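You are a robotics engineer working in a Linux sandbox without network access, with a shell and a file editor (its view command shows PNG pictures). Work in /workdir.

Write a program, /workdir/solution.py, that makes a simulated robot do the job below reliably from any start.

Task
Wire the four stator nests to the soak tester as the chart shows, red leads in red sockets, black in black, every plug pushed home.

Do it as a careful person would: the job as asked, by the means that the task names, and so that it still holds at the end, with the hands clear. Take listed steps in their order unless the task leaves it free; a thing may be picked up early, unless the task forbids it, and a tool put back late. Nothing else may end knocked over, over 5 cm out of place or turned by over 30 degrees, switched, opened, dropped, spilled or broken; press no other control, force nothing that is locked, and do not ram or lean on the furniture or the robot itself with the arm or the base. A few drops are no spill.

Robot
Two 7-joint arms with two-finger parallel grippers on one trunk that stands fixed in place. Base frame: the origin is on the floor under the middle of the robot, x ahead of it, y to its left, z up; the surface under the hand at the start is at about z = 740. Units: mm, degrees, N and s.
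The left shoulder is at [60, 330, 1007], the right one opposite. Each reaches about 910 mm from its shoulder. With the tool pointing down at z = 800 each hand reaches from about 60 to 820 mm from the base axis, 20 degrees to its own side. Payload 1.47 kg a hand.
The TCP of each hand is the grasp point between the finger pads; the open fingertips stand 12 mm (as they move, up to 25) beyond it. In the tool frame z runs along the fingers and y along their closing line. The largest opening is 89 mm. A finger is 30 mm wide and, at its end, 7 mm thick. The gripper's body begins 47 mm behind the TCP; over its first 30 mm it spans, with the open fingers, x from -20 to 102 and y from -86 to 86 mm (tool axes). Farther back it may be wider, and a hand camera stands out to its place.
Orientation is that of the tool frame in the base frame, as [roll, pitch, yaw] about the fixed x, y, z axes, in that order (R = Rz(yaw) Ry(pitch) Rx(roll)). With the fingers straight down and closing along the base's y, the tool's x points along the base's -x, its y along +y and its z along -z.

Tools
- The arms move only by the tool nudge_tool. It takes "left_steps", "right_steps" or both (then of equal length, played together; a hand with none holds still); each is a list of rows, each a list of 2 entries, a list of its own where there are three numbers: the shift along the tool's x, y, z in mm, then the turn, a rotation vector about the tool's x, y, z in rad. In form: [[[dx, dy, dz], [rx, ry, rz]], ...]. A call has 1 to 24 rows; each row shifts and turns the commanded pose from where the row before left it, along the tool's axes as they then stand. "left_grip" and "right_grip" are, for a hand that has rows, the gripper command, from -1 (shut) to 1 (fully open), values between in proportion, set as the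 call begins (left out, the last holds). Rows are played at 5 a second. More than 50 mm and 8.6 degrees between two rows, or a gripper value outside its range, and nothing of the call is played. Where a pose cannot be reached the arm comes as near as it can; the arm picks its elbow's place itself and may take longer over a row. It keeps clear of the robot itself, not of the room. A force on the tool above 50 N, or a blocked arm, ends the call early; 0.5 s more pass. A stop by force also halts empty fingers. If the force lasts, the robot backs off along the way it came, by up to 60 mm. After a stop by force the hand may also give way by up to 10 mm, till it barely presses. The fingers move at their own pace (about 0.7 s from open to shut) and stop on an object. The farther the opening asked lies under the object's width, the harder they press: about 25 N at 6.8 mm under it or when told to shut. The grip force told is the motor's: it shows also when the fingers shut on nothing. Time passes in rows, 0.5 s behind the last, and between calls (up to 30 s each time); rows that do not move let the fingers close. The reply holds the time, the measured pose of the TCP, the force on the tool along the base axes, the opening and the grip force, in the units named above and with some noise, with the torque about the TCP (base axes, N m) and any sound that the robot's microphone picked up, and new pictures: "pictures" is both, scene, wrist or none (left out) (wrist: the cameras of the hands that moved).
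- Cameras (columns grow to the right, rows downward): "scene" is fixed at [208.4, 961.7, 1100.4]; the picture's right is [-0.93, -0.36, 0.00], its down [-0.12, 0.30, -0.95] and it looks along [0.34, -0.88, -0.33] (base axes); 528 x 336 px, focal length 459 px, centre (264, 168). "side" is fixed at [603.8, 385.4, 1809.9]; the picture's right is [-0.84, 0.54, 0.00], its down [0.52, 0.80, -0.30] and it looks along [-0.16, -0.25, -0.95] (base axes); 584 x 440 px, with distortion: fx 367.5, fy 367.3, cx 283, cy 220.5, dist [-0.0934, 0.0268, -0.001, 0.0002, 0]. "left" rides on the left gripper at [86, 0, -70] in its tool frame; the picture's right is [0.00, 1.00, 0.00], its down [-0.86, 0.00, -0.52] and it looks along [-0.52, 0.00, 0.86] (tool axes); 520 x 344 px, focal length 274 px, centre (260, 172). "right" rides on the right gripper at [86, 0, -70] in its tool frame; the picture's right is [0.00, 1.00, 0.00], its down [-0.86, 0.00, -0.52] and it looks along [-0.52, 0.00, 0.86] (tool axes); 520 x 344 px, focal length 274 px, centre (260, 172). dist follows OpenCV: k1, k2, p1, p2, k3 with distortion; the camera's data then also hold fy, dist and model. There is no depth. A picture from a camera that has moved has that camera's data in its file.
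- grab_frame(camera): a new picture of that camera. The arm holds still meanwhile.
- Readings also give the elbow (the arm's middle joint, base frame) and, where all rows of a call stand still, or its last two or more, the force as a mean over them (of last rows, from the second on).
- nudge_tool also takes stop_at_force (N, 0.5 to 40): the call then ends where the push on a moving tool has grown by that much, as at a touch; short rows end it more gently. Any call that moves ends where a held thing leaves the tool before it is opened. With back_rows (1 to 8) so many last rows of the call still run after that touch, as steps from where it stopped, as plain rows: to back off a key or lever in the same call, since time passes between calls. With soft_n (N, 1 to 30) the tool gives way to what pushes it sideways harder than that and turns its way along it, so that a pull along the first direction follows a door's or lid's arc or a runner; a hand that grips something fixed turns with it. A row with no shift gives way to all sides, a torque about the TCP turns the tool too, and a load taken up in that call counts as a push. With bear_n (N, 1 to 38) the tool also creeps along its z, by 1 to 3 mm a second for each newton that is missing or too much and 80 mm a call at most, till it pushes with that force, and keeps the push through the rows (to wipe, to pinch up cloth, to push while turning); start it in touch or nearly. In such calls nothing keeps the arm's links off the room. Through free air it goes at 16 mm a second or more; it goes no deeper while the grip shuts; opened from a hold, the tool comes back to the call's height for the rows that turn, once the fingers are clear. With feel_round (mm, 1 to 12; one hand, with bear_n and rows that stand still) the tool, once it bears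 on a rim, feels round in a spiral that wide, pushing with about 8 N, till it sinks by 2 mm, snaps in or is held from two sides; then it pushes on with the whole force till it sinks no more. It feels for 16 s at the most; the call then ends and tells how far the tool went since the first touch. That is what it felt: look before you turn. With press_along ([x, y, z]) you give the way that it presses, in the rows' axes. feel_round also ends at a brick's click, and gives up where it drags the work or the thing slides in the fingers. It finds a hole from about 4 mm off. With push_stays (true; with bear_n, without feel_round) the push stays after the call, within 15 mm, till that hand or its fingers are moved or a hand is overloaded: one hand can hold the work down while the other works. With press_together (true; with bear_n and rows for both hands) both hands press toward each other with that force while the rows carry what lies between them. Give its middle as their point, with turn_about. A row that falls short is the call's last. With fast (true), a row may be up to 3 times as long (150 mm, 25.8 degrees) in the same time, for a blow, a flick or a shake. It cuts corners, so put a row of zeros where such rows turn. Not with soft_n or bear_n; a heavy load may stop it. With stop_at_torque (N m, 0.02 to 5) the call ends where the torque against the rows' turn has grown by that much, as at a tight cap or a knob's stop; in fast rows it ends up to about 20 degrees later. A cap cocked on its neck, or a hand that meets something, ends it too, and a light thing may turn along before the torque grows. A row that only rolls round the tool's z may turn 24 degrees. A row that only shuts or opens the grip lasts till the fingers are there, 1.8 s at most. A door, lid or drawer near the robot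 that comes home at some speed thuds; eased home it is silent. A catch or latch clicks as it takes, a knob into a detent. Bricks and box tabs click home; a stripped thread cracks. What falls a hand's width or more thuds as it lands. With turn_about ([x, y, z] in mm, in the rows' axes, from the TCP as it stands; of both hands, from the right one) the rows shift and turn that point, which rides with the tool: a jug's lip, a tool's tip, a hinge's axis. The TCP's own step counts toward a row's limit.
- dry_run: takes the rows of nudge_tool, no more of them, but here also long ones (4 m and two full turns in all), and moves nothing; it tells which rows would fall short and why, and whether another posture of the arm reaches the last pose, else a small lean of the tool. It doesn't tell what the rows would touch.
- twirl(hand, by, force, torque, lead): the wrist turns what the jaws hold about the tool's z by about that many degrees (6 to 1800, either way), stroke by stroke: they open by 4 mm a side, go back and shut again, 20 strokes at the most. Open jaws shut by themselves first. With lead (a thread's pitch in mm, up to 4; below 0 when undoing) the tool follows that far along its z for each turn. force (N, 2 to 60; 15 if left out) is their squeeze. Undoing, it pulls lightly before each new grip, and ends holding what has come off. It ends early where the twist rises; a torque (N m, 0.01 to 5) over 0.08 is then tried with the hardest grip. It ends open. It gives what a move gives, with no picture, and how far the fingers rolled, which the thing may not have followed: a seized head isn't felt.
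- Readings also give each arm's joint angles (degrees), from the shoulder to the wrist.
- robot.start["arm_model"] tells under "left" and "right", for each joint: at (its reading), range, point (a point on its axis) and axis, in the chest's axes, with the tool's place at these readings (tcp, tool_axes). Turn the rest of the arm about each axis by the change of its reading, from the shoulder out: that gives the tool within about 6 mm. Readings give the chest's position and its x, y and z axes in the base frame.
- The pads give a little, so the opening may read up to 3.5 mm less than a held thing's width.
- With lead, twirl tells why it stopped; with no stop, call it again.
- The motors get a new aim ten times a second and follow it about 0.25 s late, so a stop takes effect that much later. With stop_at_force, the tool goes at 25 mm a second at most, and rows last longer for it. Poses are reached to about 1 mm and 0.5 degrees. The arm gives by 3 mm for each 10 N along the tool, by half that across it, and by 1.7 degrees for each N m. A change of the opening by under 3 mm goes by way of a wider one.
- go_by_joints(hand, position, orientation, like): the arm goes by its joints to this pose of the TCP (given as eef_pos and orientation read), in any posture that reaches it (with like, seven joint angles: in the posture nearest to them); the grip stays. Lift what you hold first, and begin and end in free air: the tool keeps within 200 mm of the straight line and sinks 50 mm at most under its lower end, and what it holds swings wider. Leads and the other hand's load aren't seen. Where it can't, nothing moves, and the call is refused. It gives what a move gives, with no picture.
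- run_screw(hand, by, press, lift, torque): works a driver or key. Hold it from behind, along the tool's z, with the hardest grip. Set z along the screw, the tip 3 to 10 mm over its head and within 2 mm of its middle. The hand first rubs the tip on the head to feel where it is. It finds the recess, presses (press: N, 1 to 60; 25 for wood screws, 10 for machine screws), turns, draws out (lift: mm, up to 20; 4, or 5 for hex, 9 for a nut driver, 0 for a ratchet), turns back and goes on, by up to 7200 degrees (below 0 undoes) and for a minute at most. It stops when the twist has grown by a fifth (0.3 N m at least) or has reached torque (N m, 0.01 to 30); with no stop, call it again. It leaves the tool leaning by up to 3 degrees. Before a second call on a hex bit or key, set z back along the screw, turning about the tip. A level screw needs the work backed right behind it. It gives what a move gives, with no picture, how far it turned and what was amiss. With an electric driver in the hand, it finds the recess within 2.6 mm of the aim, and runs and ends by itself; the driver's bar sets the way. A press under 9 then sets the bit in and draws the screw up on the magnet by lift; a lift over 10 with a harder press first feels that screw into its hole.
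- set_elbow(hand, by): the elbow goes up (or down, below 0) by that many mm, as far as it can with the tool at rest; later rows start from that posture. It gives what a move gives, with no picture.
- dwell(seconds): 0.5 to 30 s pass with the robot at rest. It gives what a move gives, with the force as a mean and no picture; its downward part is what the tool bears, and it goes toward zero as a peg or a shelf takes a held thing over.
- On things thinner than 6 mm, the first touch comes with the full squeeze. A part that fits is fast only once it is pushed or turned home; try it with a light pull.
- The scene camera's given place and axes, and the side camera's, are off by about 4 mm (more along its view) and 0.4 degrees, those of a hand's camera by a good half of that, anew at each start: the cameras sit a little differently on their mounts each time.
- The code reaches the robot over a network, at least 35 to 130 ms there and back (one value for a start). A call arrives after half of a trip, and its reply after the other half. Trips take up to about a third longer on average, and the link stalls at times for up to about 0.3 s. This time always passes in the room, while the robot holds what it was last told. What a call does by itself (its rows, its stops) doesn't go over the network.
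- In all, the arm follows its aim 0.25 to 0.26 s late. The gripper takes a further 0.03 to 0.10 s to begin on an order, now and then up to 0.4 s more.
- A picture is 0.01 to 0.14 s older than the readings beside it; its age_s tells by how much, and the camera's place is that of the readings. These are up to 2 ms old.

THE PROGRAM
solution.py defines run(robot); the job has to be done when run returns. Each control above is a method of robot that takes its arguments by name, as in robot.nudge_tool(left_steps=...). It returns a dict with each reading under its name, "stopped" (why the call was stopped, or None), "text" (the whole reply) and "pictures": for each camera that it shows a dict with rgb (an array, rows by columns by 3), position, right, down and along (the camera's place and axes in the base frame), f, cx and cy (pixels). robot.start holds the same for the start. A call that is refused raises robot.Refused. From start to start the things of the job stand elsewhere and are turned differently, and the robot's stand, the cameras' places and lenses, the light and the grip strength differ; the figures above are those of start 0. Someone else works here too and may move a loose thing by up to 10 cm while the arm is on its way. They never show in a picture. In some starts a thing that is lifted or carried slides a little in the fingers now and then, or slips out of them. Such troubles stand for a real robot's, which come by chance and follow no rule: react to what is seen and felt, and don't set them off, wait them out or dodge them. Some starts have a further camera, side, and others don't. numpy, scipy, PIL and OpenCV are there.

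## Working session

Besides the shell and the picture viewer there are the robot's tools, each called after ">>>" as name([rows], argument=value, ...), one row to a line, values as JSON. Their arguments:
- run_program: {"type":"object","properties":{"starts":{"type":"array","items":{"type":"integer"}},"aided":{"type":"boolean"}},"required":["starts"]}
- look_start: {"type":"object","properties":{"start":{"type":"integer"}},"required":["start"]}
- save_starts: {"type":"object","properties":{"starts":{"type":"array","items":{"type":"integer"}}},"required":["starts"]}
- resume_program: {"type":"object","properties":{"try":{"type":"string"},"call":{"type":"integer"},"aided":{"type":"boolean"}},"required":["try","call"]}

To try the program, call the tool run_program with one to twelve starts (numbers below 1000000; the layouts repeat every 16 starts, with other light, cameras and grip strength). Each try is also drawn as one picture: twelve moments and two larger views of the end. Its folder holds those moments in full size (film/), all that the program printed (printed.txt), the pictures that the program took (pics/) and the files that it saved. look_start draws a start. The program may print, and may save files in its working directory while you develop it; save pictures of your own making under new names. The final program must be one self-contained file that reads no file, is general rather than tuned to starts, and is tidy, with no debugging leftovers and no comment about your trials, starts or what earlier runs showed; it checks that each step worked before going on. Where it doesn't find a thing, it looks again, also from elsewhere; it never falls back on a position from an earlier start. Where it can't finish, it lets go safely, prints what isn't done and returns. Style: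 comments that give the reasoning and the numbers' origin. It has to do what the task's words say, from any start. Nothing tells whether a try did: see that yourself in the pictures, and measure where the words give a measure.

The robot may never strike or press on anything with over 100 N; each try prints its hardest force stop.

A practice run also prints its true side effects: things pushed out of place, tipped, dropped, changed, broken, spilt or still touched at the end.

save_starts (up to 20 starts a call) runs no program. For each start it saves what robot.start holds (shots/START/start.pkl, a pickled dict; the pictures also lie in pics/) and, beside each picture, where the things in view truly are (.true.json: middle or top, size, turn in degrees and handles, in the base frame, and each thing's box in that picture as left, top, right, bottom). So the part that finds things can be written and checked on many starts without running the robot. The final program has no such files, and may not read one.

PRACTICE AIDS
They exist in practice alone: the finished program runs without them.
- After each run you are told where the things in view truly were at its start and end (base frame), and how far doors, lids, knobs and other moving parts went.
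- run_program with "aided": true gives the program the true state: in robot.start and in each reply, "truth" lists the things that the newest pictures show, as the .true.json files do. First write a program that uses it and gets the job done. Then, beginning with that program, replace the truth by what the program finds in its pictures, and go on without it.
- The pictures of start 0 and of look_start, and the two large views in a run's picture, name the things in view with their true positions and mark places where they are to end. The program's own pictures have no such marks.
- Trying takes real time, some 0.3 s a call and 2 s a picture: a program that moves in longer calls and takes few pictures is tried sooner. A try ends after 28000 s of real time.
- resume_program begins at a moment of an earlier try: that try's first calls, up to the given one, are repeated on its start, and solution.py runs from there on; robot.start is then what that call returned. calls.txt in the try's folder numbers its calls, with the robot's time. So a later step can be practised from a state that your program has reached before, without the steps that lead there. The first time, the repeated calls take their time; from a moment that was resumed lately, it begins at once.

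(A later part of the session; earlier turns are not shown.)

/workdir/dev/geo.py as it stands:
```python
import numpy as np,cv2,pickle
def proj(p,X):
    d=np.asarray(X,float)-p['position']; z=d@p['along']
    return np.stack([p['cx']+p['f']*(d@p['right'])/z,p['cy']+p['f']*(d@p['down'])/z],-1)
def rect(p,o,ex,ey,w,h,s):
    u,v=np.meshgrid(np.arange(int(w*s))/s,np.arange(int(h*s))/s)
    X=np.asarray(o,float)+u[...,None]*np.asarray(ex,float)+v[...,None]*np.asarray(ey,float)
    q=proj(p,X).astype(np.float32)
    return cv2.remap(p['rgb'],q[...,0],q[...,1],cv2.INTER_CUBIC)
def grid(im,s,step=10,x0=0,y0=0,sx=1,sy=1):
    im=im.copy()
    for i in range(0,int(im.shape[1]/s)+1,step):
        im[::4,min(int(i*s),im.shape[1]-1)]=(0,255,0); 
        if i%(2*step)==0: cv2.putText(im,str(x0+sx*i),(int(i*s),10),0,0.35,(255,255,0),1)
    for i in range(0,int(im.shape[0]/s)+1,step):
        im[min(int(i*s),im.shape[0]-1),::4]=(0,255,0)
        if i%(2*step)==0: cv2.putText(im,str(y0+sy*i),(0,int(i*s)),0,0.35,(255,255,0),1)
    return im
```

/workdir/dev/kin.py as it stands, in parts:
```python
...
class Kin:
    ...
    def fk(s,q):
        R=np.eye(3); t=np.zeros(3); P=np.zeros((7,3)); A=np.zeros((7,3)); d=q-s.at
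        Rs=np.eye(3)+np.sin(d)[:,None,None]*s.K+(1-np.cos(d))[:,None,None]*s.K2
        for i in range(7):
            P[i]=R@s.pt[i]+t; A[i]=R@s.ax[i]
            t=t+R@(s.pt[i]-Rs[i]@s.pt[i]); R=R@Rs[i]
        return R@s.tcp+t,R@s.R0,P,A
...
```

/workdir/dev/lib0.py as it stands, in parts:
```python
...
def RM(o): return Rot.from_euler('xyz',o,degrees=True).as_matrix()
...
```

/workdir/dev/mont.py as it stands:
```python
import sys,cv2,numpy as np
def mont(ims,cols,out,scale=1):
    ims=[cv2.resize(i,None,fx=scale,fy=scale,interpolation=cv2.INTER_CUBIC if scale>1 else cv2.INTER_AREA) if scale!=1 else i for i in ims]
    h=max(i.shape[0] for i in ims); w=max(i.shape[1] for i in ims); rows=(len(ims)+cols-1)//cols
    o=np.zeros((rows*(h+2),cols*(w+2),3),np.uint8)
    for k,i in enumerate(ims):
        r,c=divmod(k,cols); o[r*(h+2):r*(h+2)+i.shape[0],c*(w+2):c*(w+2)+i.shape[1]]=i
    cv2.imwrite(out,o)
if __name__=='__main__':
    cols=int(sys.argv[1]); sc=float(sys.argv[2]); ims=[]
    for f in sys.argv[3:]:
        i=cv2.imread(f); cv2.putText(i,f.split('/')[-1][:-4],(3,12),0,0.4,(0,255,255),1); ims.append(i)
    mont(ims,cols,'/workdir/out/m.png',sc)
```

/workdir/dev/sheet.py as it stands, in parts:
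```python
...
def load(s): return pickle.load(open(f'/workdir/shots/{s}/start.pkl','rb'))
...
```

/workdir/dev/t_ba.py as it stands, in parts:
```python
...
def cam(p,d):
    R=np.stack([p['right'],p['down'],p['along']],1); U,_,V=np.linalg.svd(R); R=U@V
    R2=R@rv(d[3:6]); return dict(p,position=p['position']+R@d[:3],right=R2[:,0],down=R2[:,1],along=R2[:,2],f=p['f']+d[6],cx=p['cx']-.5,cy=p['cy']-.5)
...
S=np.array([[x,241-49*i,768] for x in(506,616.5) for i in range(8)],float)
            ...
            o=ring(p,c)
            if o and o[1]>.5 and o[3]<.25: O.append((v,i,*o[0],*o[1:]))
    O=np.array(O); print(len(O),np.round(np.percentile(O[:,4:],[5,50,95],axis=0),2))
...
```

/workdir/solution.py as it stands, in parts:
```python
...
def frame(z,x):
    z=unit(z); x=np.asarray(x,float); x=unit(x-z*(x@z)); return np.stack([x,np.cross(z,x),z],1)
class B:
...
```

```bash
cd /workdir; sed -i 's/o\[1\]>.5 and/o[1]>.3 and/' dev/t_ba.py; cat >> dev/t_ba.py <<'E'
import kin
S0=pickle.load(open('shots/0/start.pkl','rb'))
for h in('left','right'):
    K=kin.Kin(S0['arm_model'][h])
    E=[e for e in L if e['cam']==h]
    for src in('eef','fk'):
        A=[];b=[]
        for e in E:
            T=np.array(e['state'][h+'_eef_pos']); Q=RM(e['state'][h+'_orientation'])
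            if src=='fk': T,Q,_,_=K.fk(np.radians(e['state'][h+'_joint angles']))
            A.append(Q); b.append(e['pic']['position']-T)
        A=np.vstack(A); b=np.concatenate(b); x=np.linalg.lstsq(A,b,rcond=None)[0]; print(h,src,np.round(x,2),np.round((b-A@x),1))
E
python3 dev/t_ba.py 2>&1
```

```text
184 [[0.39 8.91 0.05]
 [0.47 9.46 0.09]
 [0.62 9.72 0.21]]
f 1 rms 0.4788643082202806 [ 3.06  0.02 -2.18 -0.19  0.18  0.07  0.52  0.21 -2.43  1.27 -0.2  -0.22
 -0.09 -1.51]
f 0 rms 0.48289997213258323 [ 3.070e+00 -1.300e-01 -1.680e+00 -2.200e-01  1.800e-01  6.000e-02
 -6.556e+01  1.100e-01 -2.420e+00  1.900e-01 -1.900e-01 -2.000e-01
 -9.000e-02 -4.179e+01]
185 [[0.39 8.8  0.05]
 [0.48 9.37 0.09]
 [0.64 9.66 0.22]]
f 1 rms 0.47753720155865703 [ 3.05  0.01 -2.18 -0.19  0.18  0.07  0.54  0.21 -2.44  1.27 -0.2  -0.22
 -0.09 -1.49]
f 0 rms 0.4815474778322256 [ 3.07000e+00 -1.30000e-01 -1.67000e+00 -2.20000e-01  1.80000e-01
  6.00000e-02  9.98914e+03  1.10000e-01 -2.42000e+00  2.00000e-01
 -1.90000e-01 -2.00000e-01 -9.00000e-02  1.22193e+03]
[[504.22 242.56 770.46]
 [504.34 194.7  770.37]
 [504.27 144.6  770.26]
 [504.21  96.47 770.34]
 [504.15  46.35 770.34]
 [504.09  -1.67 770.29]
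 [503.98 -51.61 770.44]
 [504.05 -99.75 770.23]
 [617.55 242.4  770.17]
 [617.7  194.46 770.01]
 [617.39 144.22 770.37]
 [617.31  96.12 770.27]
 [617.2   45.96 770.46]
 [617.31  -1.99 770.27]
 [617.03 -51.87 770.49]
 [616.91 -99.82 770.36]]
0 14 [-0.11 -0.37] [0.12 0.06] 0.039 [ 85.   -0.9 -71.3] [ 86.    2.1 -72.6] [-0.52   0.004  0.854]
1 10 [-0.32 -0.26] [0.19 0.13] 0.023 [ 85.3  -0.2 -71.5] [ 86.3   2.9 -72.8] [-0.519  0.003  0.855]
2 12 [-0.04 -0.39] [0.2  0.09] 0.048 [ 84.8  -0.9 -70.8] [ 85.8   2.2 -72.2] [-0.52   0.003  0.854]
3 12 [0.15 0.17] [0.13 0.22] 0.026 [ 85.8  -1.2 -70.9] [ 86.8   1.8 -72.2] [-0.52   0.003  0.854]
4 9 [-0.02  0.91] [0.25 0.3 ] 0.043 [ 86.8  -0.7 -70.9] [ 87.8   2.3 -72.3] [-0.52   0.002  0.854]
5 12 [-0.16  0.58] [0.1  0.26] 0.044 [ 86.3  -0.7 -69.9] [ 87.3   2.4 -71.3] [-0.521  0.004  0.854]
6 9 [0.44 0.29] [0.2  0.35] 0.022 [ 86.3  -0.8 -71.2] [ 87.3   2.2 -72.6] [-0.521  0.     0.853]
7 8 [ 0.51 -0.05] [0.12 0.1 ] 0.044 [ 85.4  -1.1 -70.7] [ 86.4   2.  -72. ] [-0.521  0.002  0.854]
8 6 [-0.4  -0.25] [0.18 0.08] 0.025 [ 84.6   0.2 -70.6] [ 85.6   3.2 -72. ] [-0.521  0.005  0.854]
9 16 [-0.14  0.19] [0.16 0.11] 0.035 [ 85.9  -0.3 -69.9] [ 87.9  -0.2 -68.5] [-0.52  -0.003  0.854]
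10 10 [-0.81 -0.11] [0.26 0.16] 0.032 [ 85.9  -0.5 -69.9] [ 87.8  -0.4 -68.5] [-0.52  -0.004  0.854]
11 12 [-1.17  0.51] [0.46 0.29] 0.05 [ 86.7   0.6 -70.6] [ 88.6   0.7 -69.2] [-0.519 -0.003  0.855]
12 12 [ 0.01 -0.33] [0.13 0.11] 0.034 [ 85.7  -0.6 -70.8] [ 87.6  -0.5 -69.4] [-0.521 -0.002  0.854]
13 9 [0.75 0.24] [0.12 0.17] 0.029 [ 86.4  -0.8 -70.3] [ 88.4  -0.7 -68.9] [-0.519 -0.004  0.855]
14 12 [ 0.39 -0.34] [0.08 0.08] 0.05 [ 85.5  -0.6 -70.4] [ 87.5  -0.5 -69. ] [-0.519 -0.003  0.855]
15 8 [ 0.97 -0.35] [0.15 0.37] 0.035 [ 85.2  -0.2 -69.8] [ 87.2  -0.1 -68.4] [-0.52  -0.006  0.854]
16 8 [0.16 0.28] [0.4  0.16] 0.026 [ 86.2  -0.1 -70.4] [ 88.2   0.  -68.9] [-0.52  -0.006  0.854]
17 6 [-0.02 -0.09] [0.17 0.1 ] 0.034 [ 85.9  -0.6 -70.2] [ 87.8  -0.4 -68.8] [-0.519 -0.007  0.855]
left eef [ 85.61  -0.71 -70.86] [ 0.7 -0.2  0.2  0.5  0.5  0.4  0.8 -0.2 -0.1  0.2 -0.5  0.1  0.  -1.1
  0.5 -0.  -1.2 -0.   0.1 -0.8  0.2  0.5 -0.1 -0.1  1.   0.9  0.2]
left fk [ 85.53  -0.89 -70.82] [ 0.7 -0.1 -0.4  0.6  0.7  0.2  1.  -0.4  0.7 -0.1 -1.   0.2 -0.1 -0.5
  0.1 -0.  -1.3  0.4  0.2 -0.8  0.4  0.  -0.2 -0.3  1.2  0.7  0.2]
right eef [ 85.93  -0.34 -70.26] [-0.1  0.  -0.3 -0.1 -0.1 -0.3 -0.7  0.9  0.4  0.2 -0.5  0.3 -0.5  0.5
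  0.2 -0.2 -0.4 -0.2  0.2 -0.8 -0.3 -0.1  0.4 -0.   0.1 -0.2 -0. ]
right fk [ 85.98  -0.39 -70.42] [-0.4  0.3 -0.1  0.3 -0.3 -0.7 -0.6  0.8  0.2  0.1  0.   0.2 -0.8  0.6
  0.4 -0.  -0.7  0.1 -0.  -0.8  0.2  0.1 -0.2 -0.7 -0.   0.2  0.3]
```

```bash
cd /workdir; cat >> dev/t_ba.py <<'E'
print('-----')
KK={h:kin.Kin(S0['arm_model'][h]) for h in('left','right')}
for src in('cam','eef','eefcam','fk'):
  for hh in('left','right'):
    def pic(e):
        h=e['cam']; p=e['pic']
        if src=='cam': return p
        T=np.array(e['state'][h+'_eef_pos']); Q=RM(e['state'][h+'_orientation'])
        if src=='fk': T,Q,_,_=KK[h].fk(np.radians(e['state'][h+'_joint angles']))
        if src=='eefcam': return dict(p,position=T+Q@[86,0,-70])
        return dict(p,position=T+Q@[86,0,-70],right=Q@[0,1,0],down=Q@[-.856,0,-.517],along=Q@[-.517,0,.856])
    def res(x):
        SS=x[6:].reshape(-1,3); out=[]
        for v,e in enumerate(L):
            if e['cam']!=hh: continue
            o=O[O[:,0]==v]; out.append(proj(cam(pic(e),np.r_[x[:6],0]),SS[o[:,1].astype(int)])-o[:,2:4])
        return np.concatenate(out).ravel()
    r=least_squares(res,np.r_[np.zeros(6),S.ravel()],x_scale='jac')
    print(src,hh,'rms %.2f'%np.std(r.fun),np.round(r.x[:6]*[1,1,1,57.3,57.3,57.3],2),np.round(r.x[6:].reshape(-1,3)[[0,7,8,15]],1).tolist())
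E
python3 dev/t_ba.py 2>&1 | sed -n '/-----/,$p'
```

```text
-----
cam left rms 0.16 [ 2.47  0.75 -2.06 -0.1   0.2   0.02] [[504.7, 242.4, 770.7], [504.6, -100.3, 770.5], [618.0, 242.2, 770.8], [9051.9, -4236.7, -8922.7]]
cam right rms 0.27 [-0.33 -3.43 -0.34 -0.29 -0.1  -0.22] [[503.6, 245.0, 767.2], [503.5, -99.9, 769.9], [617.3, 244.3, 768.8], [617.1, -99.6, 770.0]]
eef left rms 0.21 [ 2.69  0.24 -0.64 -0.24  0.15  0.14] [[504.1, 241.9, 769.7], [503.6, -98.4, 770.6], [616.8, 242.1, 769.9], [-805137.6, 393963.3, 921630.2]]
eef right rms 0.27 [-1.03 -2.84  0.93 -0.2  -0.06  0.02] [[504.1, 241.7, 770.8], [503.6, -98.8, 770.3], [616.8, 241.8, 770.3], [616.3, -99.1, 770.1]]
eefcam left rms 0.19 [ 3.08  0.7  -1.21 -0.17  0.11 -0.  ] [[503.8, 242.4, 769.9], [503.8, -98.8, 770.1], [616.7, 242.6, 770.0], [-791377.3, 389565.1, 908280.6]]
eefcam right rms 0.27 [-0.15 -3.08  0.45 -0.28 -0.2  -0.14] [[504.1, 242.9, 769.3], [503.7, -99.2, 769.8], [617.3, 242.8, 769.4], [616.9, -99.1, 770.1]]
fk left rms 0.48 [ 2.49  1.    0.04 -0.1   0.16  0.34] [[504.7, 242.1, 769.6], [502.7, -96.8, 771.6], [617.4, 242.1, 768.9], [6702.0, -3088.1, -6270.1]]
fk right rms 0.50 [-1.45 -2.59 -0.52 -0.21 -0.01  0.12] [[504.4, 243.4, 769.3], [502.8, -99.6, 770.7], [617.9, 242.8, 769.8], [615.5, -99.4, 772.2]]
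```

```bash
cd /workdir
mkdir -p src; cat > src/a_base.py <<'E'
"""Wire the four stator nests to the soak tester as the chart shows.

The hand cameras are calibrated on the sockets, the chart is read, and each
hand then wires the leads that lie on its side, one plug after the other.
A lying plug is taken with the hand leaning 60 degrees over its cord; a
quarter turn about the fingers' closing line then stands it upright, with
the hand 30 degrees off the vertical and the plug in view of its camera.
Units: mm, degrees (radians where named so), N.
"""
import itertools

import cv2
import numpy as np
from scipy import ndimage
from scipy.optimize import least_squares, linear_sum_assignment
from scipy.spatial.transform import Rotation

UP = np.array([0.0, 0.0, 1.0])

# The parts, as measured in close pictures.
PIN, BARREL, RELIEF = 14.0, 28.0, 10.0   # lengths along a plug, from its tip
PLUG_RADIUS = 6.0
CORD = 335.0                             # from relief to relief
BOX_HEIGHT = 30.0
SOCKET_RADIUS = 9.4                      # inner edge of the white ring
PAIR_PITCH, PAIR_WIDTH, ROW_GAP = 98.0, 48.0, 113.0

# The hand, in its tool frame.
BENCH_Z = 740.0                          # from the robot's description; only a first guess
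MOUNT = np.array([86.0, 0.0, -70.0])     # nominal place of the camera
CAMERA_PITCH = 31.1                      # between its view and the tool's z
FINGER_TIP, FINGER_HALF, FINGER_THICK = 25.0, 15.0, 7.0   # with openings up to 35
FULL_OPENING = 89.0
OPENING = 28.0                           # 8 a side round a barrel, clear of its twin 38 away


class Trouble(Exception):
    """A step did not work; the caller looks again and retries."""


# ---------------------------------------------------------------- geometry

def unit(v):
    v = np.asarray(v, float)
    return v / np.linalg.norm(v)


def heading(yaw):
    return np.array([np.cos(np.radians(yaw)), np.sin(np.radians(yaw)), 0.0])


def yaw_of(v):
    return float(np.degrees(np.arctan2(v[1], v[0])))


def wrap(angle):
    return (angle + 180.0) % 360.0 - 180.0


def turn(axis, angle):
    return Rotation.from_rotvec(np.radians(angle) * unit(axis)).as_matrix()


def rotvec(matrix):
    return Rotation.from_matrix(matrix).as_rotvec()


def tool_axes(yaw, lean, roll=0.0):
    """Tool axes with the camera toward `yaw` and the fingers tipped by `lean`
    toward that side (below 0: away from it), then rolled about that heading."""
    h = heading(yaw)
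    s, c = np.sin(np.radians(lean)), np.cos(np.radians(lean))
    x, z = c * h + s * UP, s * h - c * UP
    return turn(h, roll) @ np.stack([x, np.cross(z, x), z], 1)


def camera_pose(place, yaw, tilt):
    """Tool pose that puts the camera at `place`, the picture's top toward `yaw`,
    looking down and by `tilt` toward the picture's bottom."""
    axes = tool_axes(yaw, CAMERA_PITCH - tilt)
    return np.asarray(place, float) - axes @ MOUNT, axes


class Grid:
    """Cells on a level plane; rows run along the base's x, columns along its y."""

    def __init__(self, low, high, cell):
        self.low, self.cell = np.asarray(low, float)[:2], cell
        self.shape = tuple(np.ceil((np.asarray(high)[:2] - self.low) / cell).astype(int) + 1)
        self.xy = self.low + cell * np.moveaxis(np.indices(self.shape), 0, -1)

    @classmethod
    def around(cls, middle, half, cell):
        return cls(np.asarray(middle)[:2] - half, np.asarray(middle)[:2] + half, cell)

    def points(self, z):
        return np.dstack([self.xy, np.full(self.shape, float(z))])

    def sample(self, values, points, outside=0.0, order=1):
        index = (np.asarray(points)[..., :2] - self.low) / self.cell
        flat = ndimage.map_coordinates(values, index.reshape(-1, 2).T, order=order, cval=outside)
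        return flat.reshape(index.shape[:-1])


class View:
    """A hand camera's picture. Its place is taken from the TCP reading, in
    which all moves are made, and corrected by the hand's calibration."""

    def __init__(self, hand, picture):
        self.rgb = picture["rgb"].astype(np.float32)
        self.tcp, self.tool = hand.pose
        self.error = hand.camera_error
        u, _, v = np.linalg.svd(np.stack([picture[k] for k in ("right", "down", "along")], 1))
        self.given_axes = u @ v
        self.f = picture["f"]
        self.centre = np.array([picture["cx"], picture["cy"]]) - 0.5   # to pixel indices
        self.clear = self._outside_fingers(hand.opening)

    def placed(self, error=None):
        error = self.error if error is None else error
        return (self.tcp + self.tool @ (MOUNT + error[:3]),
                self.given_axes @ Rotation.from_rotvec(error[3:]).as_matrix())

    def project(self, points, error=None):
        place, axes = self.placed(error)
        local = (np.asarray(points, float) - place) @ axes
        return self.centre + self.f * local[..., :2] / np.maximum(local[..., 2:], 1e-3)

    def _outside_fingers(self, opening):
        """Pixels not covered by the fingers and their links, with 3 mm to spare."""
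        clear = np.ones(self.rgb.shape[:2], np.uint8)
        for side in (1, -1):
            for y0, y1, z0, z1 in ((-3, 12, -15, 28), (-3, 20, -25, 8), (-3, 45, -60, -12)):
                corners = np.array([[x, side * (opening / 2 + y), z] for x in (-18, 18)
                                    for y in (y0, y1) for z in (z0, z1)])
                pixels = self.project(self.tcp + corners @ self.tool.T)
                cv2.fillConvexPoly(clear, cv2.convexHull(pixels.astype(np.int32)), 0)
        return clear

    def at(self, points, image=None):
        """The picture's values where a 2-D array of points appears, and whether it is seen."""
        pixels = np.clip(self.project(points), -9, 9999).astype(np.float32)
        values = cv2.remap(self.rgb if image is None else image, pixels, None, cv2.INTER_LINEAR,
                           borderMode=cv2.BORDER_REPLICATE)
        return values, cv2.remap(self.clear, pixels, None, cv2.INTER_NEAREST) > 0


# -------------------------------------------------------------------- arms

class Kinematics:
    """The arm's chain from robot.start["arm_model"], to plan within its reach."""

    def __init__(self, model, chest):
        self.zero = np.radians(model["at"])
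        self.low, self.high = np.radians(model["range"]).T
        self.points = np.array(model["point"]) + chest
        self.axes = np.array([unit(a) for a in model["axis"]])
        self.tcp, self.tool = np.array(model["tcp"]) + chest, np.array(model["tool_axes"]).T
        self.cross = np.array([np.cross(np.eye(3), a) for a in self.axes])

    def forward(self, joints):
        d = (joints - self.zero)[:, None, None]
        turns = np.eye(3) + np.sin(d) * self.cross + (1 - np.cos(d)) * self.cross @ self.cross
        rot, shift = np.eye(3), np.zeros(3)
        points, axes = np.zeros((7, 3)), np.zeros((7, 3))
        for i in range(7):
            points[i], axes[i] = rot @ self.points[i] + shift, rot @ self.axes[i]
            rot = rot @ turns[i]
            shift = points[i] - rot @ self.points[i]
        return rot @ self.tcp + shift, rot @ self.tool, points, axes

    def solve(self, pose, joints):
        """Joints (radians) near the given ones that reach the pose, or None.
        They stay 4 degrees inside their range, and the elbow stays bent by 30:
        at 21 the arm is straight and can no longer correct its aim."""
        low, high = self.low + np.radians(4), self.high - np.radians(4)
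        low[3] = np.radians(30)
        joints, best = np.clip(joints, low, high), np.inf
        for step in range(40):
            tcp, tool, points, axes = self.forward(joints)
            miss = np.r_[(pose[0] - tcp) / 300, rotvec(pose[1] @ tool.T)]
            size = np.abs(miss).max()
            if size < 2e-3:
                return joints
            if step > 8 and size > 0.98 * best:
                break
            best = min(best, size)
            jacobian = np.vstack([np.cross(axes, tcp - points).T / 300, axes.T])
            for _ in range(2):   # once more without the joints that push against their ends
                move = jacobian.T @ np.linalg.solve(jacobian @ jacobian.T + 1e-3 * np.eye(6), miss)
                jacobian[:, ((joints <= low) & (move < 0)) | ((joints >= high) & (move > 0))] = 0
            joints = np.clip(joints + move * min(1.0, 0.4 / np.abs(move).max()), low, high)
        return None


class Link:
    """The robot and its latest readings."""

    def __init__(self, robot):
        self.robot, self.now = robot, dict(robot.start)

    def call(self, control, **arguments):
        reply = getattr(self.robot, control)(**arguments)
        self.now.update(reply)
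        return reply


class Hand:
    STILL = [[0.0, 0.0, 0.0], [0.0, 0.0, 0.0]]
    POSTURE = np.radians([30, 25, -25, 110, 25, 70, -130])   # elbow up and a little out

    def __init__(self, link, name):
        self.link, self.name = link, name
        self.side = 1 if name == "left" else -1
        self.arm = Kinematics(link.now["arm_model"][name], np.array(link.now["chest position"]))
        self.camera_error = np.zeros(6)   # shift in tool axes, turn (radians) in the camera's

    def _reading(self, key):
        return np.array(self.link.now[f"{self.name}_{key}"], float)

    @property
    def pose(self):
        angles = self._reading("orientation")
        return self._reading("eef_pos"), Rotation.from_euler("xyz", angles, degrees=True).as_matrix()

    @property
    def opening(self):
        return float(self._reading("grip_width"))

    @property
    def force(self):
        return self._reading("ft_force")

    @property
    def joints(self):
        return np.radians(self._reading("joint angles"))

    def yaw(self, left_yaw):
        """A heading given for the left hand, mirrored for the right one."""
        return wrap(self.side * left_yaw)

    def reach(self, pose):
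        return self.arm.solve(pose, self.POSTURE)

    def look(self):
        return View(self, self.link.call("grab_frame", camera=self.name)["pictures"][self.name])

    def _rows(self, way, step, angle):
        (place, axes), rows = self.pose, []
        for goal, goal_axes in way:
            spin = rotvec(axes.T @ goal_axes)
            n = max(1, int(np.ceil(max(np.linalg.norm(goal - place) / step,
                                       np.degrees(np.linalg.norm(spin)) / angle))))
            for _ in range(n):
                rows.append([(axes.T @ (goal - place) / n).tolist(), (spin / n).tolist()])
                axes = axes @ Rotation.from_rotvec(spin / n).as_matrix()
            place = goal
        return rows

    def play(self, rows, opening=None, **options):
        """Play rows; the reply is that of the last call made."""
        if opening is not None:
            options[f"{self.name}_grip"] = 2 * opening / FULL_OPENING - 1
        for i in range(0, len(rows), 24):
            reply = self.link.call("nudge_tool", **{f"{self.name}_steps": rows[i:i + 24]}, **options)
            if reply["stopped"]:
                break
        return reply

    def can_follow(self, way):
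        reply = self.link.robot.dry_run(**{f"{self.name}_steps": self._rows(way, 150, 30)[:24]})
        return "fall short" not in reply["text"]

    def move(self, *way, opening=None, step=40.0, angle=8.0):
        """Go through the poses in straight lines; a last still row lets the arm settle."""
        reply = self.play(self._rows(way, step, angle) + [self.STILL], opening)
        if reply["stopped"]:
            raise Trouble(f"the {self.name} hand was stopped: {reply['stopped']}")

    def settle(self, pose, tolerance=0.5):
        """Correct the aim until the measured pose is the wanted one."""
        for _ in range(4):
            place, axes = self.pose
            if (np.linalg.norm(pose[0] - place) < tolerance
                    and np.degrees(np.linalg.norm(rotvec(axes.T @ pose[1]))) < 0.6):
                return
            self.move(pose)
        if np.linalg.norm(pose[0] - self.pose[0]) > tolerance + 1.5:
            raise Trouble(f"the {self.name} hand does not get to its place")

    def shift(self, by, step=40.0, rest=1, **options):
        """Shift the aim by a vector in base axes, whatever the tool bears on."""
        place, axes = self.pose
        rows = self._rows([(place + by, axes)], step, 8.0)
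        return self.play(rows + [self.STILL] * rest, **options)

    def grip(self, opening):
        self.play([self.STILL], opening)

    def travel(self, pose, opening=None):
        """Go to a pose in free air: straight if the joints allow it, else by the joints."""
        joints = self.reach(pose)
        twisted = joints is not None and abs(self.joints[2] - joints[2]) > np.radians(50)
        if twisted or not self.can_follow([pose]):
            if joints is None:
                raise Trouble(f"a pose is out of the {self.name} hand's reach")
            try:
                angles = Rotation.from_matrix(pose[1]).as_euler("xyz", degrees=True)
                self.link.call("go_by_joints", hand=self.name, position=pose[0].tolist(),
                               orientation=angles.tolist(), like=np.degrees(joints).tolist())
            except self.link.robot.Refused as why:
                if not self.can_follow([pose]):
                    raise Trouble(f"the {self.name} hand finds no way: {why}") from None
        self.move(pose, opening=opening)
E
cat > src/b_bench.py <<'E'


# ------------------------------------------------------------ the two boxes

def redness(rgb):
    """0 to 1; by chroma, so that shade and exposure do not matter."""
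    r, g, b = np.moveaxis(rgb, -1, 0)
    return np.clip(((r - np.maximum(g, b)) / (r + g + b + 20) + 0.02) / 0.2, 0, 1)


def blueness(rgb):
    r, g, b = np.moveaxis(rgb, -1, 0)
    return (b - r) / (r + g + b + 10)


def socket_lattice(x, y, z, yaw, gap=ROW_GAP, slip=0.0, pitch=PAIR_PITCH, width=PAIR_WIDTH):
    """Sockets [row, column]: row 0 is the tester's, 1 the nests'; columns run
    from the robot's left (1 and A) to its right, red in the even ones."""
    column = np.arange(8)
    along = (1.5 - column // 2) * pitch + (0.5 - column % 2) * width
    return np.array([[x, y, z] + row * gap * heading(yaw) + (along[:, None] + row * slip) * heading(yaw + 90)
                     for row in (-0.5, 0.5)])


def find_lattice(view):
    """Rough (x, y, yaw) of the sockets' middle from the red discs, or None."""
    grid = Grid([250, -500], [950, 500], 1.0)
    rgb, seen = view.at(grid.points(BENCH_Z + BOX_HEIGHT))
    red = (redness(rgb) * seen).astype(np.float32)
    radius = np.hypot(*(np.indices((31, 31)) - 15))
    disc, surround = radius < 8, (radius > 12) & (radius < 15)
    score = cv2.filter2D(red, -1, (disc / disc.sum() - 2 * surround / surround.sum()).astype(np.float32))
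    spots = grid.xy[(score > 0.45) & (score == ndimage.maximum_filter(score, 15))]
    best = (6.5, None)   # seven of the eight red sockets rule out a shift by one pair
    for spot, yaw in itertools.product(spots, np.arange(-20.0, 20.1, 1.0)):
        model = socket_lattice(0, 0, 0, yaw)[:, ::2, :2].reshape(-1, 2)
        for anchor in model:
            off = np.linalg.norm((model - anchor + spot)[:, None] - spots, axis=2).min(1)
            votes = (off < 9).sum() - np.minimum(off, 9).sum() / 200
            if votes > best[0]:
                best = (votes, (*(spot - anchor), yaw))
    return best[1]


def socket_pixel(view, guess, search):
    """Pixel of the socket's middle, from its white ring, or None if that is not whole."""
    grid = Grid.around(guess, 12 + search, 1 / 3)
    rgb, seen = view.at(grid.points(guess[2]))
    radius = np.hypot(*(np.indices((73, 73)) - 36)) / 3
    pattern = np.where(radius < SOCKET_RADIUS - 1, -1.0, radius < SOCKET_RADIUS + 0.5).astype(np.float32)
    _, match, _, (j, i) = cv2.minMaxLoc(cv2.matchTemplate(rgb[..., 1].copy(), pattern, cv2.TM_CCOEFF_NORMED))
    if match < 0.3:
        return None
    middle = np.append(grid.xy[i + 36, j + 36], guess[2])
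    spokes = np.array([heading(a) for a in np.arange(0, 360, 7.5)])
    radii = SOCKET_RADIUS + np.arange(-2.5, 2.5, 0.1)
    terms = np.c_[spokes[:, :2], np.ones(48), spokes[:, 0] * spokes[:, 1], spokes[:, 0] ** 2 - 0.5]
    for _ in range(2):   # fit an ellipse to the steepest rise of green on each spoke
        rgb, seen = view.at(middle + spokes[:, None] * radii[:, None])
        rise = ndimage.gaussian_filter1d(rgb[..., 1], 4, axis=1, order=1, mode="nearest")
        weight = np.maximum(rise - 0.5 * rise.max(1, keepdims=True), 0)
        if not seen.all() or (weight.sum(1) <= 0).any():
            return None
        edge = weight @ radii / weight.sum(1)
        fit = np.linalg.lstsq(terms, edge, rcond=None)[0]
        middle[:2] += fit[:2]
    return view.project(middle) if np.std(edge - terms @ fit) < 0.25 else None


def adjust(hands, views, lattice):
    """Fit the lattice and both cameras' mounts to the sockets in all views."""
    usual = np.array([ROW_GAP, 0.0, PAIR_PITCH, PAIR_WIDTH])
    for search in (9, 4):
        sockets = socket_lattice(*lattice).reshape(-1, 3)
        seen = []
        for number, view in views:
            found = {i: socket_pixel(view, s, search) for i, s in enumerate(sockets)}
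            found = {i: pixel for i, pixel in found.items() if pixel is not None}
            if len(found) >= 2:
                seen.append((number, view, list(found), np.array(list(found.values()))))
        if any(sum(s[0] == number for s in seen) < 3 for number in range(len(hands))):
            raise Trouble("the sockets are seen in too few pictures")

        def residuals(x):
            model, errors = socket_lattice(*x[:8]).reshape(-1, 3), x[8:].reshape(-1, 6)
            misses = [(view.project(model[which], errors[number]) - pixels).ravel()
                      for number, view, which, pixels in seen]
            # Weak priors: the mounts are off by about 2.5 mm and 0.3 degrees.
            priors = [(errors / np.repeat([5.0, 0.01], 3)).ravel(), (x[4:8] - usual) / 5]
            return np.concatenate(misses + priors)

        first = np.concatenate([lattice] + [hand.camera_error for hand in hands])
        fit = least_squares(residuals, first, loss="soft_l1", f_scale=0.7, x_scale="jac")
        lattice = fit.x[:8]
        for hand, error in zip(hands, fit.x[8:].reshape(-1, 6)):
            hand.camera_error[:] = error
    if np.median(np.abs(fit.fun)) > 0.8:
        raise Trouble("the pictures of the sockets do not agree")
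    return lattice


class Bench:
    """The two boxes, with axes along them: ahead from the tester to the nests, and left."""

    def __init__(self, lattice):
        self.sockets = socket_lattice(*lattice)
        self.middle = np.array(lattice[:3])
        self.top, self.floor = lattice[2], lattice[2] - BOX_HEIGHT
        self.ahead, self.left = heading(lattice[3]), heading(lattice[3] + 90)
        self.row = lattice[4] / 2                        # from the middle to either row
        self.end = 1.5 * lattice[6] + lattice[7] / 2     # ... and to the outer sockets

    def point(self, ahead, left, height=0.0):
        """A place given from the sockets' middle, its height from the bench."""
        return self.middle + ahead * self.ahead + left * self.left + (height - BOX_HEIGHT) * UP

    def local(self, points):
        d = np.asarray(points)[..., :2] - self.middle[:2]
        return d @ self.ahead[:2], d @ self.left[:2]
E
cat > dev/rec.py <<'E'


# ---- development only
import pickle as _pk, time as _tm
class _Rec:
    def __init__(s,robot):
        s.r=robot; s.start=robot.start; s.Refused=robot.Refused; s.n=0
    def __getattr__(s,name):
        if name.startswith('_'): raise AttributeError(name)
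        def f(**k):
            s.n+=1
            return getattr(s.r,name)(**k)
        return f
E
cat > dev/e5.py <<'E'
def run(robot):
    t0=_tm.time(); link=Link(robot); hands=[Hand(link,'left'),Hand(link,'right')]; V={}
    def park(h): h.travel((np.array([380,h.side*400,1060.]),tool_axes(h.yaw(-135),0)),OPENING)
    for h in hands: park(h)
    h=hands[0]; h.travel(camera_pose([560,60,1120],180,18)); v=h.look(); V['first']=v
    x,y,yaw=find_lattice(v); lat=np.array([x,y,770,yaw,ROW_GAP,0,PAIR_PITCH,PAIR_WIDTH]); B=Bench(lat); print(lat)
    views=[(0,v)]
    for n,h in enumerate(hands):
        s=h.side
        for a,l,z,yaw,tilt in [(-40,60,270,180,25),(-170,60,170,180,62),(0,110,240,-90,0),(0,-40,180,-90,45)]:
            h.travel(camera_pose(B.point(a,s*l,z),h.yaw(yaw),tilt)); views.append((n,h.look())); print(np.degrees(h.joints).round())
        for k,(a,l,z,yaw,tilt) in enumerate([(40,300,300,-90,0),(40,440,300,-90,12),(40,440,300,-90,40)]):
            h.travel(camera_pose(B.point(a,s*l,z),h.yaw(yaw),tilt)); V[h.name,k]=h.look(); print(np.degrees(h.joints).round())
        if n==0:
            h.travel(camera_pose(B.point(-50,30,260),180,88)); V['chart']=h.look(); print(np.degrees(h.joints).round())
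        park(h)
    V['cal']=views; V['lat0']=lat
    t=_tm.time(); lat=adjust(hands,views,lat); V['lat']=lat
    print(lat.round(2),[ (h.camera_error*[1,1,1,57.3,57.3,57.3]).round(2) for h in hands],_tm.time()-t,_tm.time()-t0)
    _pk.dump({k:(v.__dict__ if isinstance(v,View) else [(n,w.__dict__) for n,w in v] if k=='cal' else v) for k,v in V.items()},open('views.pkl','wb'))
E
cat src/*.py dev/rec.py dev/e5.py > solution.py
```

```text
(no output)
```

>>> run_program(starts=[0,1,7,9,10,14], aided=true)

```text
start 0: the program crashed; ended at 5 s after 5 calls; force stops 0; side effects: none; picture: runs/007_start0/film.png
truly, at the start (base frame, mm): red lead middle [416.0, 498.0, 744.0]; red plug middle [400.0, 386.0, 746.0], turned 178.0 degrees; red plug middle [440.0, 394.0, 746.0], turned -180.0 degrees; black lead middle [454.0, -290.0, 743.0]; black plug middle [403.0, -192.0, 746.0], turned 13.0 degrees; black plug middle [441.0, -182.0, 746.0], turned -159.0 degrees; red lead middle [534.0, -317.0, 743.0]; red plug middle [508.0, -215.0, 746.0], turned -151.0 degrees; red plug middle [545.0, -205.0, 746.0], turned -6.0 degrees; black lead middle [465.0, 485.0, 744.0]; black plug middle [477.0, 377.0, 746.0], turned 16.0 degrees; black plug middle [514.0, 387.0, 746.0], turned 17.0 degrees; red lead middle [650.0, 430.0, 743.0]; red plug middle [599.0, 333.0, 746.0], turned -12.0 degrees; red plug middle [635.0, 322.0, 746.0], turned 98.0 degrees; black lead middle [629.0, -307.0, 743.0]
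truly, at the end (base frame, mm): red lead middle [416.0, 498.0, 744.0]; red plug middle [400.0, 386.0, 746.0], turned 178.0 degrees; red plug middle [440.0, 394.0, 746.0], turned -180.0 degrees; black lead middle [454.0, -290.0, 743.0]; black plug middle [403.0, -192.0, 746.0], turned 13.0 degrees; black plug middle [441.0, -182.0, 746.0], turned -159.0 degrees; red lead middle [534.0, -317.0, 743.0]; red plug middle [508.0, -215.0, 746.0], turned -151.0 degrees; red plug middle [545.0, -205.0, 746.0], turned -6.0 degrees; black lead middle [465.0, 485.0, 744.0]; black plug middle [477.0, 377.0, 746.0], turned 16.0 degrees; black plug middle [514.0, 387.0, 746.0], turned 17.0 degrees; red lead middle [650.0, 430.0, 743.0]; red plug middle [599.0, 333.0, 746.0], turned -12.0 degrees; red plug middle [635.0, 322.0, 746.0], turned 98.0 degrees; black lead middle [629.0, -307.0, 743.0]
Traceback (most recent call last):
  File "solution.py", line 451, in run
    h=hands[0]; h.travel(camera_pose([560,60,1120],180,18)); v=h.look(); V['first']=v
                ~~~~~~~~^^^^^^^^^^^^^^^^^^^^^^^^^^^^^^^^^^^
  File "solution.py", line 306, in travel
    raise Trouble(f"a pose is out of the {self.name} hand's reach")
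<run_path>.Trouble: a pose is out of the left hand's reach

start 1: the program crashed; ended at 4 s after 5 calls; force stops 0; side effects: none; picture: runs/007_start1/film.png
truly, at the start (base frame, mm): red lead middle [558.0, 449.0, 743.0]; red plug middle [505.0, 354.0, 746.0], turned -19.0 degrees; red plug middle [540.0, 341.0, 746.0], turned -18.0 degrees; black lead middle [571.0, -338.0, 744.0]; black plug middle [502.0, -256.0, 746.0], turned 27.0 degrees; black plug middle [534.0, -232.0, 746.0], turned 26.0 degrees; red lead middle [586.0, -340.0, 744.0]; red plug middle [590.0, -232.0, 746.0], turned 152.0 degrees; red plug middle [630.0, -238.0, 746.0], turned 168.0 degrees; black lead middle [595.0, 489.0, 743.0]; black plug middle [600.0, 380.0, 746.0], turned -24.0 degrees; black plug middle [636.0, 388.0, 746.0], turned 21.0 degrees; red lead middle [712.0, 455.0, 743.0]; red plug middle [702.0, 346.0, 746.0], turned 9.0 degrees; red plug middle [739.0, 349.0, 746.0], turned 120.0 degrees; black lead middle [689.0, -332.0, 743.0]
truly, at the end (base frame, mm): red lead middle [558.0, 449.0, 743.0]; red plug middle [505.0, 354.0, 746.0], turned -19.0 degrees; red plug middle [540.0, 341.0, 746.0], turned -18.0 degrees; black lead middle [571.0, -338.0, 744.0]; black plug middle [502.0, -256.0, 746.0], turned 27.0 degrees; black plug middle [534.0, -232.0, 746.0], turned 26.0 degrees; red lead middle [586.0, -340.0, 744.0]; red plug middle [590.0, -232.0, 746.0], turned 152.0 degrees; red plug middle [630.0, -238.0, 746.0], turned 168.0 degrees; black lead middle [595.0, 489.0, 743.0]; black plug middle [600.0, 380.0, 746.0], turned -24.0 degrees; black plug middle [636.0, 388.0, 746.0], turned 21.0 degrees; red lead middle [712.0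, 455.0, 743.0]; red plug middle [702.0, 346.0, 746.0], turned 9.0 degrees; red plug middle [739.0, 349.0, 746.0], turned 120.0 degrees; black lead middle [689.0, -332.0, 743.0]
Traceback (most recent call last):
  File "solution.py", line 451, in run
    h=hands[0]; h.travel(camera_pose([560,60,1120],180,18)); v=h.look(); V['first']=v
                ~~~~~~~~^^^^^^^^^^^^^^^^^^^^^^^^^^^^^^^^^^^
  File "solution.py", line 306, in travel
    raise Trouble(f"a pose is out of the {self.name} hand's reach")
<run_path>.Trouble: a pose is out of the left hand's reach

start 7: the program crashed; ended at 5 s after 5 calls; force stops 0; side effects: none; picture: runs/007_start7/film.png
truly, at the start (base frame, mm): red lead middle [373.0, 327.0, 742.0]; red plug middle [413.0, 225.0, 746.0], turned -149.0 degrees; red plug middle [445.0, 245.0, 746.0], turned -149.0 degrees; black lead middle [416.0, -432.0, 743.0]; black plug middle [418.0, -322.0, 746.0], turned -17.0 degrees; black plug middle [455.0, -329.0, 746.0], turned 177.0 degrees; red lead middle [487.0, -401.0, 743.0]; red plug middle [497.0, -292.0, 746.0], turned 172.0 degrees; red plug middle [534.0, -302.0, 746.0], turned -160.0 degrees; black lead middle [511.0, 371.0, 743.0]; black plug middle [496.0, 263.0, 746.0], turned 175.0 degrees; black plug middle [534.0, 264.0, 746.0], turned 12.0 degrees; red lead middle [675.0, 364.0, 743.0]; red plug middle [607.0, 278.0, 746.0], turned -23.0 degrees; red plug middle [641.0, 260.0, 746.0], turned 87.0 degrees; black lead middle [628.0, -415.0, 743.0]
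truly, at the end (base frame, mm): red lead middle [373.0, 327.0, 742.0]; red plug middle [413.0, 225.0, 746.0], turned -149.0 degrees; red plug middle [445.0, 245.0, 746.0], turned -149.0 degrees; black lead middle [416.0, -432.0, 743.0]; black plug middle [418.0, -322.0, 746.0], turned -17.0 degrees; black plug middle [455.0, -329.0, 746.0], turned 177.0 degrees; red lead middle [487.0, -401.0, 743.0]; red plug middle [497.0, -292.0, 746.0], turned 172.0 degrees; red plug middle [534.0, -302.0, 746.0], turned -160.0 degrees; black lead middle [511.0, 371.0, 743.0]; black plug middle [496.0, 263.0, 746.0], turned 175.0 degrees; black plug middle [534.0, 264.0, 746.0], turned 12.0 degrees; red lead middle [675.0, 364.0, 743.0]; red plug middle [607.0, 278.0, 746.0], turned -23.0 degrees; red plug middle [641.0, 260.0, 746.0], turned 87.0 degrees; black lead middle [628.0, -415.0, 743.0]
Traceback (most recent call last):
  File "solution.py", line 451, in run
    h=hands[0]; h.travel(camera_pose([560,60,1120],180,18)); v=h.look(); V['first']=v
                ~~~~~~~~^^^^^^^^^^^^^^^^^^^^^^^^^^^^^^^^^^^
  File "solution.py", line 306, in travel
    raise Trouble(f"a pose is out of the {self.name} hand's reach")
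<run_path>.Trouble: a pose is out of the left hand's reach

start 9: the program crashed; ended at 6 s after 5 calls; force stops 0; side effects: none; picture: runs/007_start9/film.png
truly, at the start (base frame, mm): red lead middle [383.0, 462.0, 743.0]; red plug middle [385.0, 352.0, 746.0], turned 17.0 degrees; red plug middle [422.0, 360.0, 746.0], turned 127.0 degrees; black lead middle [410.0, -320.0, 743.0]; black plug middle [371.0, -218.0, 746.0], turned 5.0 degrees; black plug middle [408.0, -211.0, 746.0], turned -161.0 degrees; red lead middle [498.0, -346.0, 743.0]; red plug middle [463.0, -243.0, 746.0], turned -164.0 degrees; red plug middle [500.0, -237.0, 746.0], turned -137.0 degrees; black lead middle [487.0, 492.0, 743.0]; black plug middle [472.0, 384.0, 746.0], turned 174.0 degrees; black plug middle [510.0, 385.0, 746.0], turned 149.0 degrees; red lead middle [508.0, 417.0, 746.0]; red plug middle [541.0, 316.0, 746.0], turned 37.0 degrees; red plug middle [576.0, 331.0, 746.0], turned -160.0 degrees; black lead middle [594.0, -337.0, 743.0]
truly, at the end (base frame, mm): red lead middle [383.0, 462.0, 743.0]; red plug middle [385.0, 352.0, 746.0], turned 17.0 degrees; red plug middle [422.0, 360.0, 746.0], turned 127.0 degrees; black lead middle [410.0, -320.0, 743.0]; black plug middle [371.0, -218.0, 746.0], turned 5.0 degrees; black plug middle [408.0, -211.0, 746.0], turned -161.0 degrees; red lead middle [498.0, -346.0, 743.0]; red plug middle [463.0, -243.0, 746.0], turned -164.0 degrees; red plug middle [500.0, -237.0, 746.0], turned -137.0 degrees; black lead middle [487.0, 492.0, 743.0]; black plug middle [472.0, 384.0, 746.0], turned 174.0 degrees; black plug middle [510.0, 385.0, 746.0], turned 149.0 degrees; red lead middle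 [508.0, 417.0, 746.0]; red plug middle [541.0, 316.0, 746.0], turned 37.0 degrees; red plug middle [576.0, 331.0, 746.0], turned -160.0 degrees; black lead middle [594.0, -337.0, 743.0]
Traceback (most recent call last):
  File "solution.py", line 451, in run
    h=hands[0]; h.travel(camera_pose([560,60,1120],180,18)); v=h.look(); V['first']=v
                ~~~~~~~~^^^^^^^^^^^^^^^^^^^^^^^^^^^^^^^^^^^
  File "solution.py", line 306, in travel
    raise Trouble(f"a pose is out of the {self.name} hand's reach")
<run_path>.Trouble: a pose is out of the left hand's reach

start 10: the program crashed; ended at 5 s after 5 calls; force stops 0; side effects: none; picture: runs/007_start10/film.png
truly, at the start (base frame, mm): red lead middle [465.0, 461.0, 743.0]; red plug middle [399.0, 374.0, 746.0], turned -22.0 degrees; red plug middle [432.0, 357.0, 746.0], turned 80.0 degrees; black lead middle [422.0, -324.0, 743.0]; black plug middle [418.0, -214.0, 746.0], turned -14.0 degrees; black plug middle [456.0, -219.0, 746.0], turned -180.0 degrees; red lead middle [512.0, -343.0, 743.0]; red plug middle [508.0, -234.0, 746.0], turned 178.0 degrees; red plug middle [546.0, -239.0, 746.0], turned -154.0 degrees; black lead middle [507.0, 445.0, 744.0]; black plug middle [491.0, 334.0, 746.0], turned -3.0 degrees; black plug middle [528.0, 342.0, 746.0], turned 0.0 degrees; red lead middle [561.0, 471.0, 743.0]; red plug middle [585.0, 365.0, 746.0], turned 30.0 degrees; red plug middle [620.0, 379.0, 746.0], turned 137.0 degrees; black lead middle [648.0, -298.0, 743.0]
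truly, at the end (base frame, mm): red lead middle [465.0, 461.0, 743.0]; red plug middle [399.0, 374.0, 746.0], turned -22.0 degrees; red plug middle [432.0, 357.0, 746.0], turned 80.0 degrees; black lead middle [422.0, -324.0, 743.0]; black plug middle [418.0, -214.0, 746.0], turned -14.0 degrees; black plug middle [456.0, -219.0, 746.0], turned -180.0 degrees; red lead middle [512.0, -343.0, 743.0]; red plug middle [508.0, -234.0, 746.0], turned 178.0 degrees; red plug middle [546.0, -239.0, 746.0], turned -154.0 degrees; black lead middle [507.0, 445.0, 744.0]; black plug middle [491.0, 334.0, 746.0], turned -3.0 degrees; black plug middle [528.0, 342.0, 746.0], turned 0.0 degrees; red lead middle [561.0, 471.0, 743.0]; red plug middle [585.0, 365.0, 746.0], turned 30.0 degrees; red plug middle [620.0, 379.0, 746.0], turned 137.0 degrees; black lead middle [648.0, -298.0, 743.0]
Traceback (most recent call last):
  File "solution.py", line 451, in run
    h=hands[0]; h.travel(camera_pose([560,60,1120],180,18)); v=h.look(); V['first']=v
                ~~~~~~~~^^^^^^^^^^^^^^^^^^^^^^^^^^^^^^^^^^^
  File "solution.py", line 306, in travel
    raise Trouble(f"a pose is out of the {self.name} hand's reach")
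<run_path>.Trouble: a pose is out of the left hand's reach

start 14: the program crashed; ended at 4 s after 5 calls; force stops 0; side effects: none; picture: runs/007_start14/film.png
truly, at the start (base frame, mm): red lead middle [434.0, 408.0, 744.0]; red plug middle [399.0, 305.0, 746.0], turned 171.0 degrees; red plug middle [434.0, 299.0, 746.0], turned 175.0 degrees; black lead middle [463.0, -351.0, 743.0]; black plug middle [403.0, -261.0, 746.0], turned 24.0 degrees; black plug middle [436.0, -243.0, 746.0], turned 24.0 degrees; red lead middle [504.0, -398.0, 743.0]; red plug middle [480.0, -284.0, 746.0], turned 171.0 degrees; red plug middle [537.0, -298.0, 746.0], turned -5.0 degrees; black lead middle [479.0, 369.0, 743.0]; black plug middle [522.0, 268.0, 746.0], turned -160.0 degrees; black plug middle [553.0, 290.0, 746.0], turned 45.0 degrees; red lead middle [628.0, 387.0, 743.0]; red plug middle [614.0, 279.0, 746.0], turned 8.0 degrees; red plug middle [652.0, 280.0, 746.0], turned 118.0 degrees; black lead middle [608.0, -395.0, 743.0]
truly, at the end (base frame, mm): red lead middle [434.0, 408.0, 744.0]; red plug middle [399.0, 305.0, 746.0], turned 171.0 degrees; red plug middle [434.0, 299.0, 746.0], turned 175.0 degrees; black lead middle [463.0, -351.0, 743.0]; black plug middle [403.0, -261.0, 746.0], turned 24.0 degrees; black plug middle [436.0, -243.0, 746.0], turned 24.0 degrees; red lead middle [504.0, -398.0, 743.0]; red plug middle [480.0, -284.0, 746.0], turned 171.0 degrees; red plug middle [537.0, -298.0, 746.0], turned -5.0 degrees; black lead middle [479.0, 369.0, 743.0]; black plug middle [522.0, 268.0, 746.0], turned -160.0 degrees; black plug middle [553.0, 290.0, 746.0], turned 45.0 degrees; red lead middle [628.0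, 387.0, 743.0]; red plug middle [614.0, 279.0, 746.0], turned 8.0 degrees; red plug middle [652.0, 280.0, 746.0], turned 118.0 degrees; black lead middle [608.0, -395.0, 743.0]
Traceback (most recent call last):
  File "solution.py", line 451, in run
    h=hands[0]; h.travel(camera_pose([560,60,1120],180,18)); v=h.look(); V['first']=v
                ~~~~~~~~^^^^^^^^^^^^^^^^^^^^^^^^^^^^^^^^^^^
  File "solution.py", line 306, in travel
    raise Trouble(f"a pose is out of the {self.name} hand's reach")
<run_path>.Trouble: a pose is out of the left hand's reach
```

```bash
cd /workdir; ls runs
```

```text
002_start0
003_start0
004_start0
005_start0
006_start0
007_start0
007_start1
007_start10
007_start14
007_start7
007_start9
```

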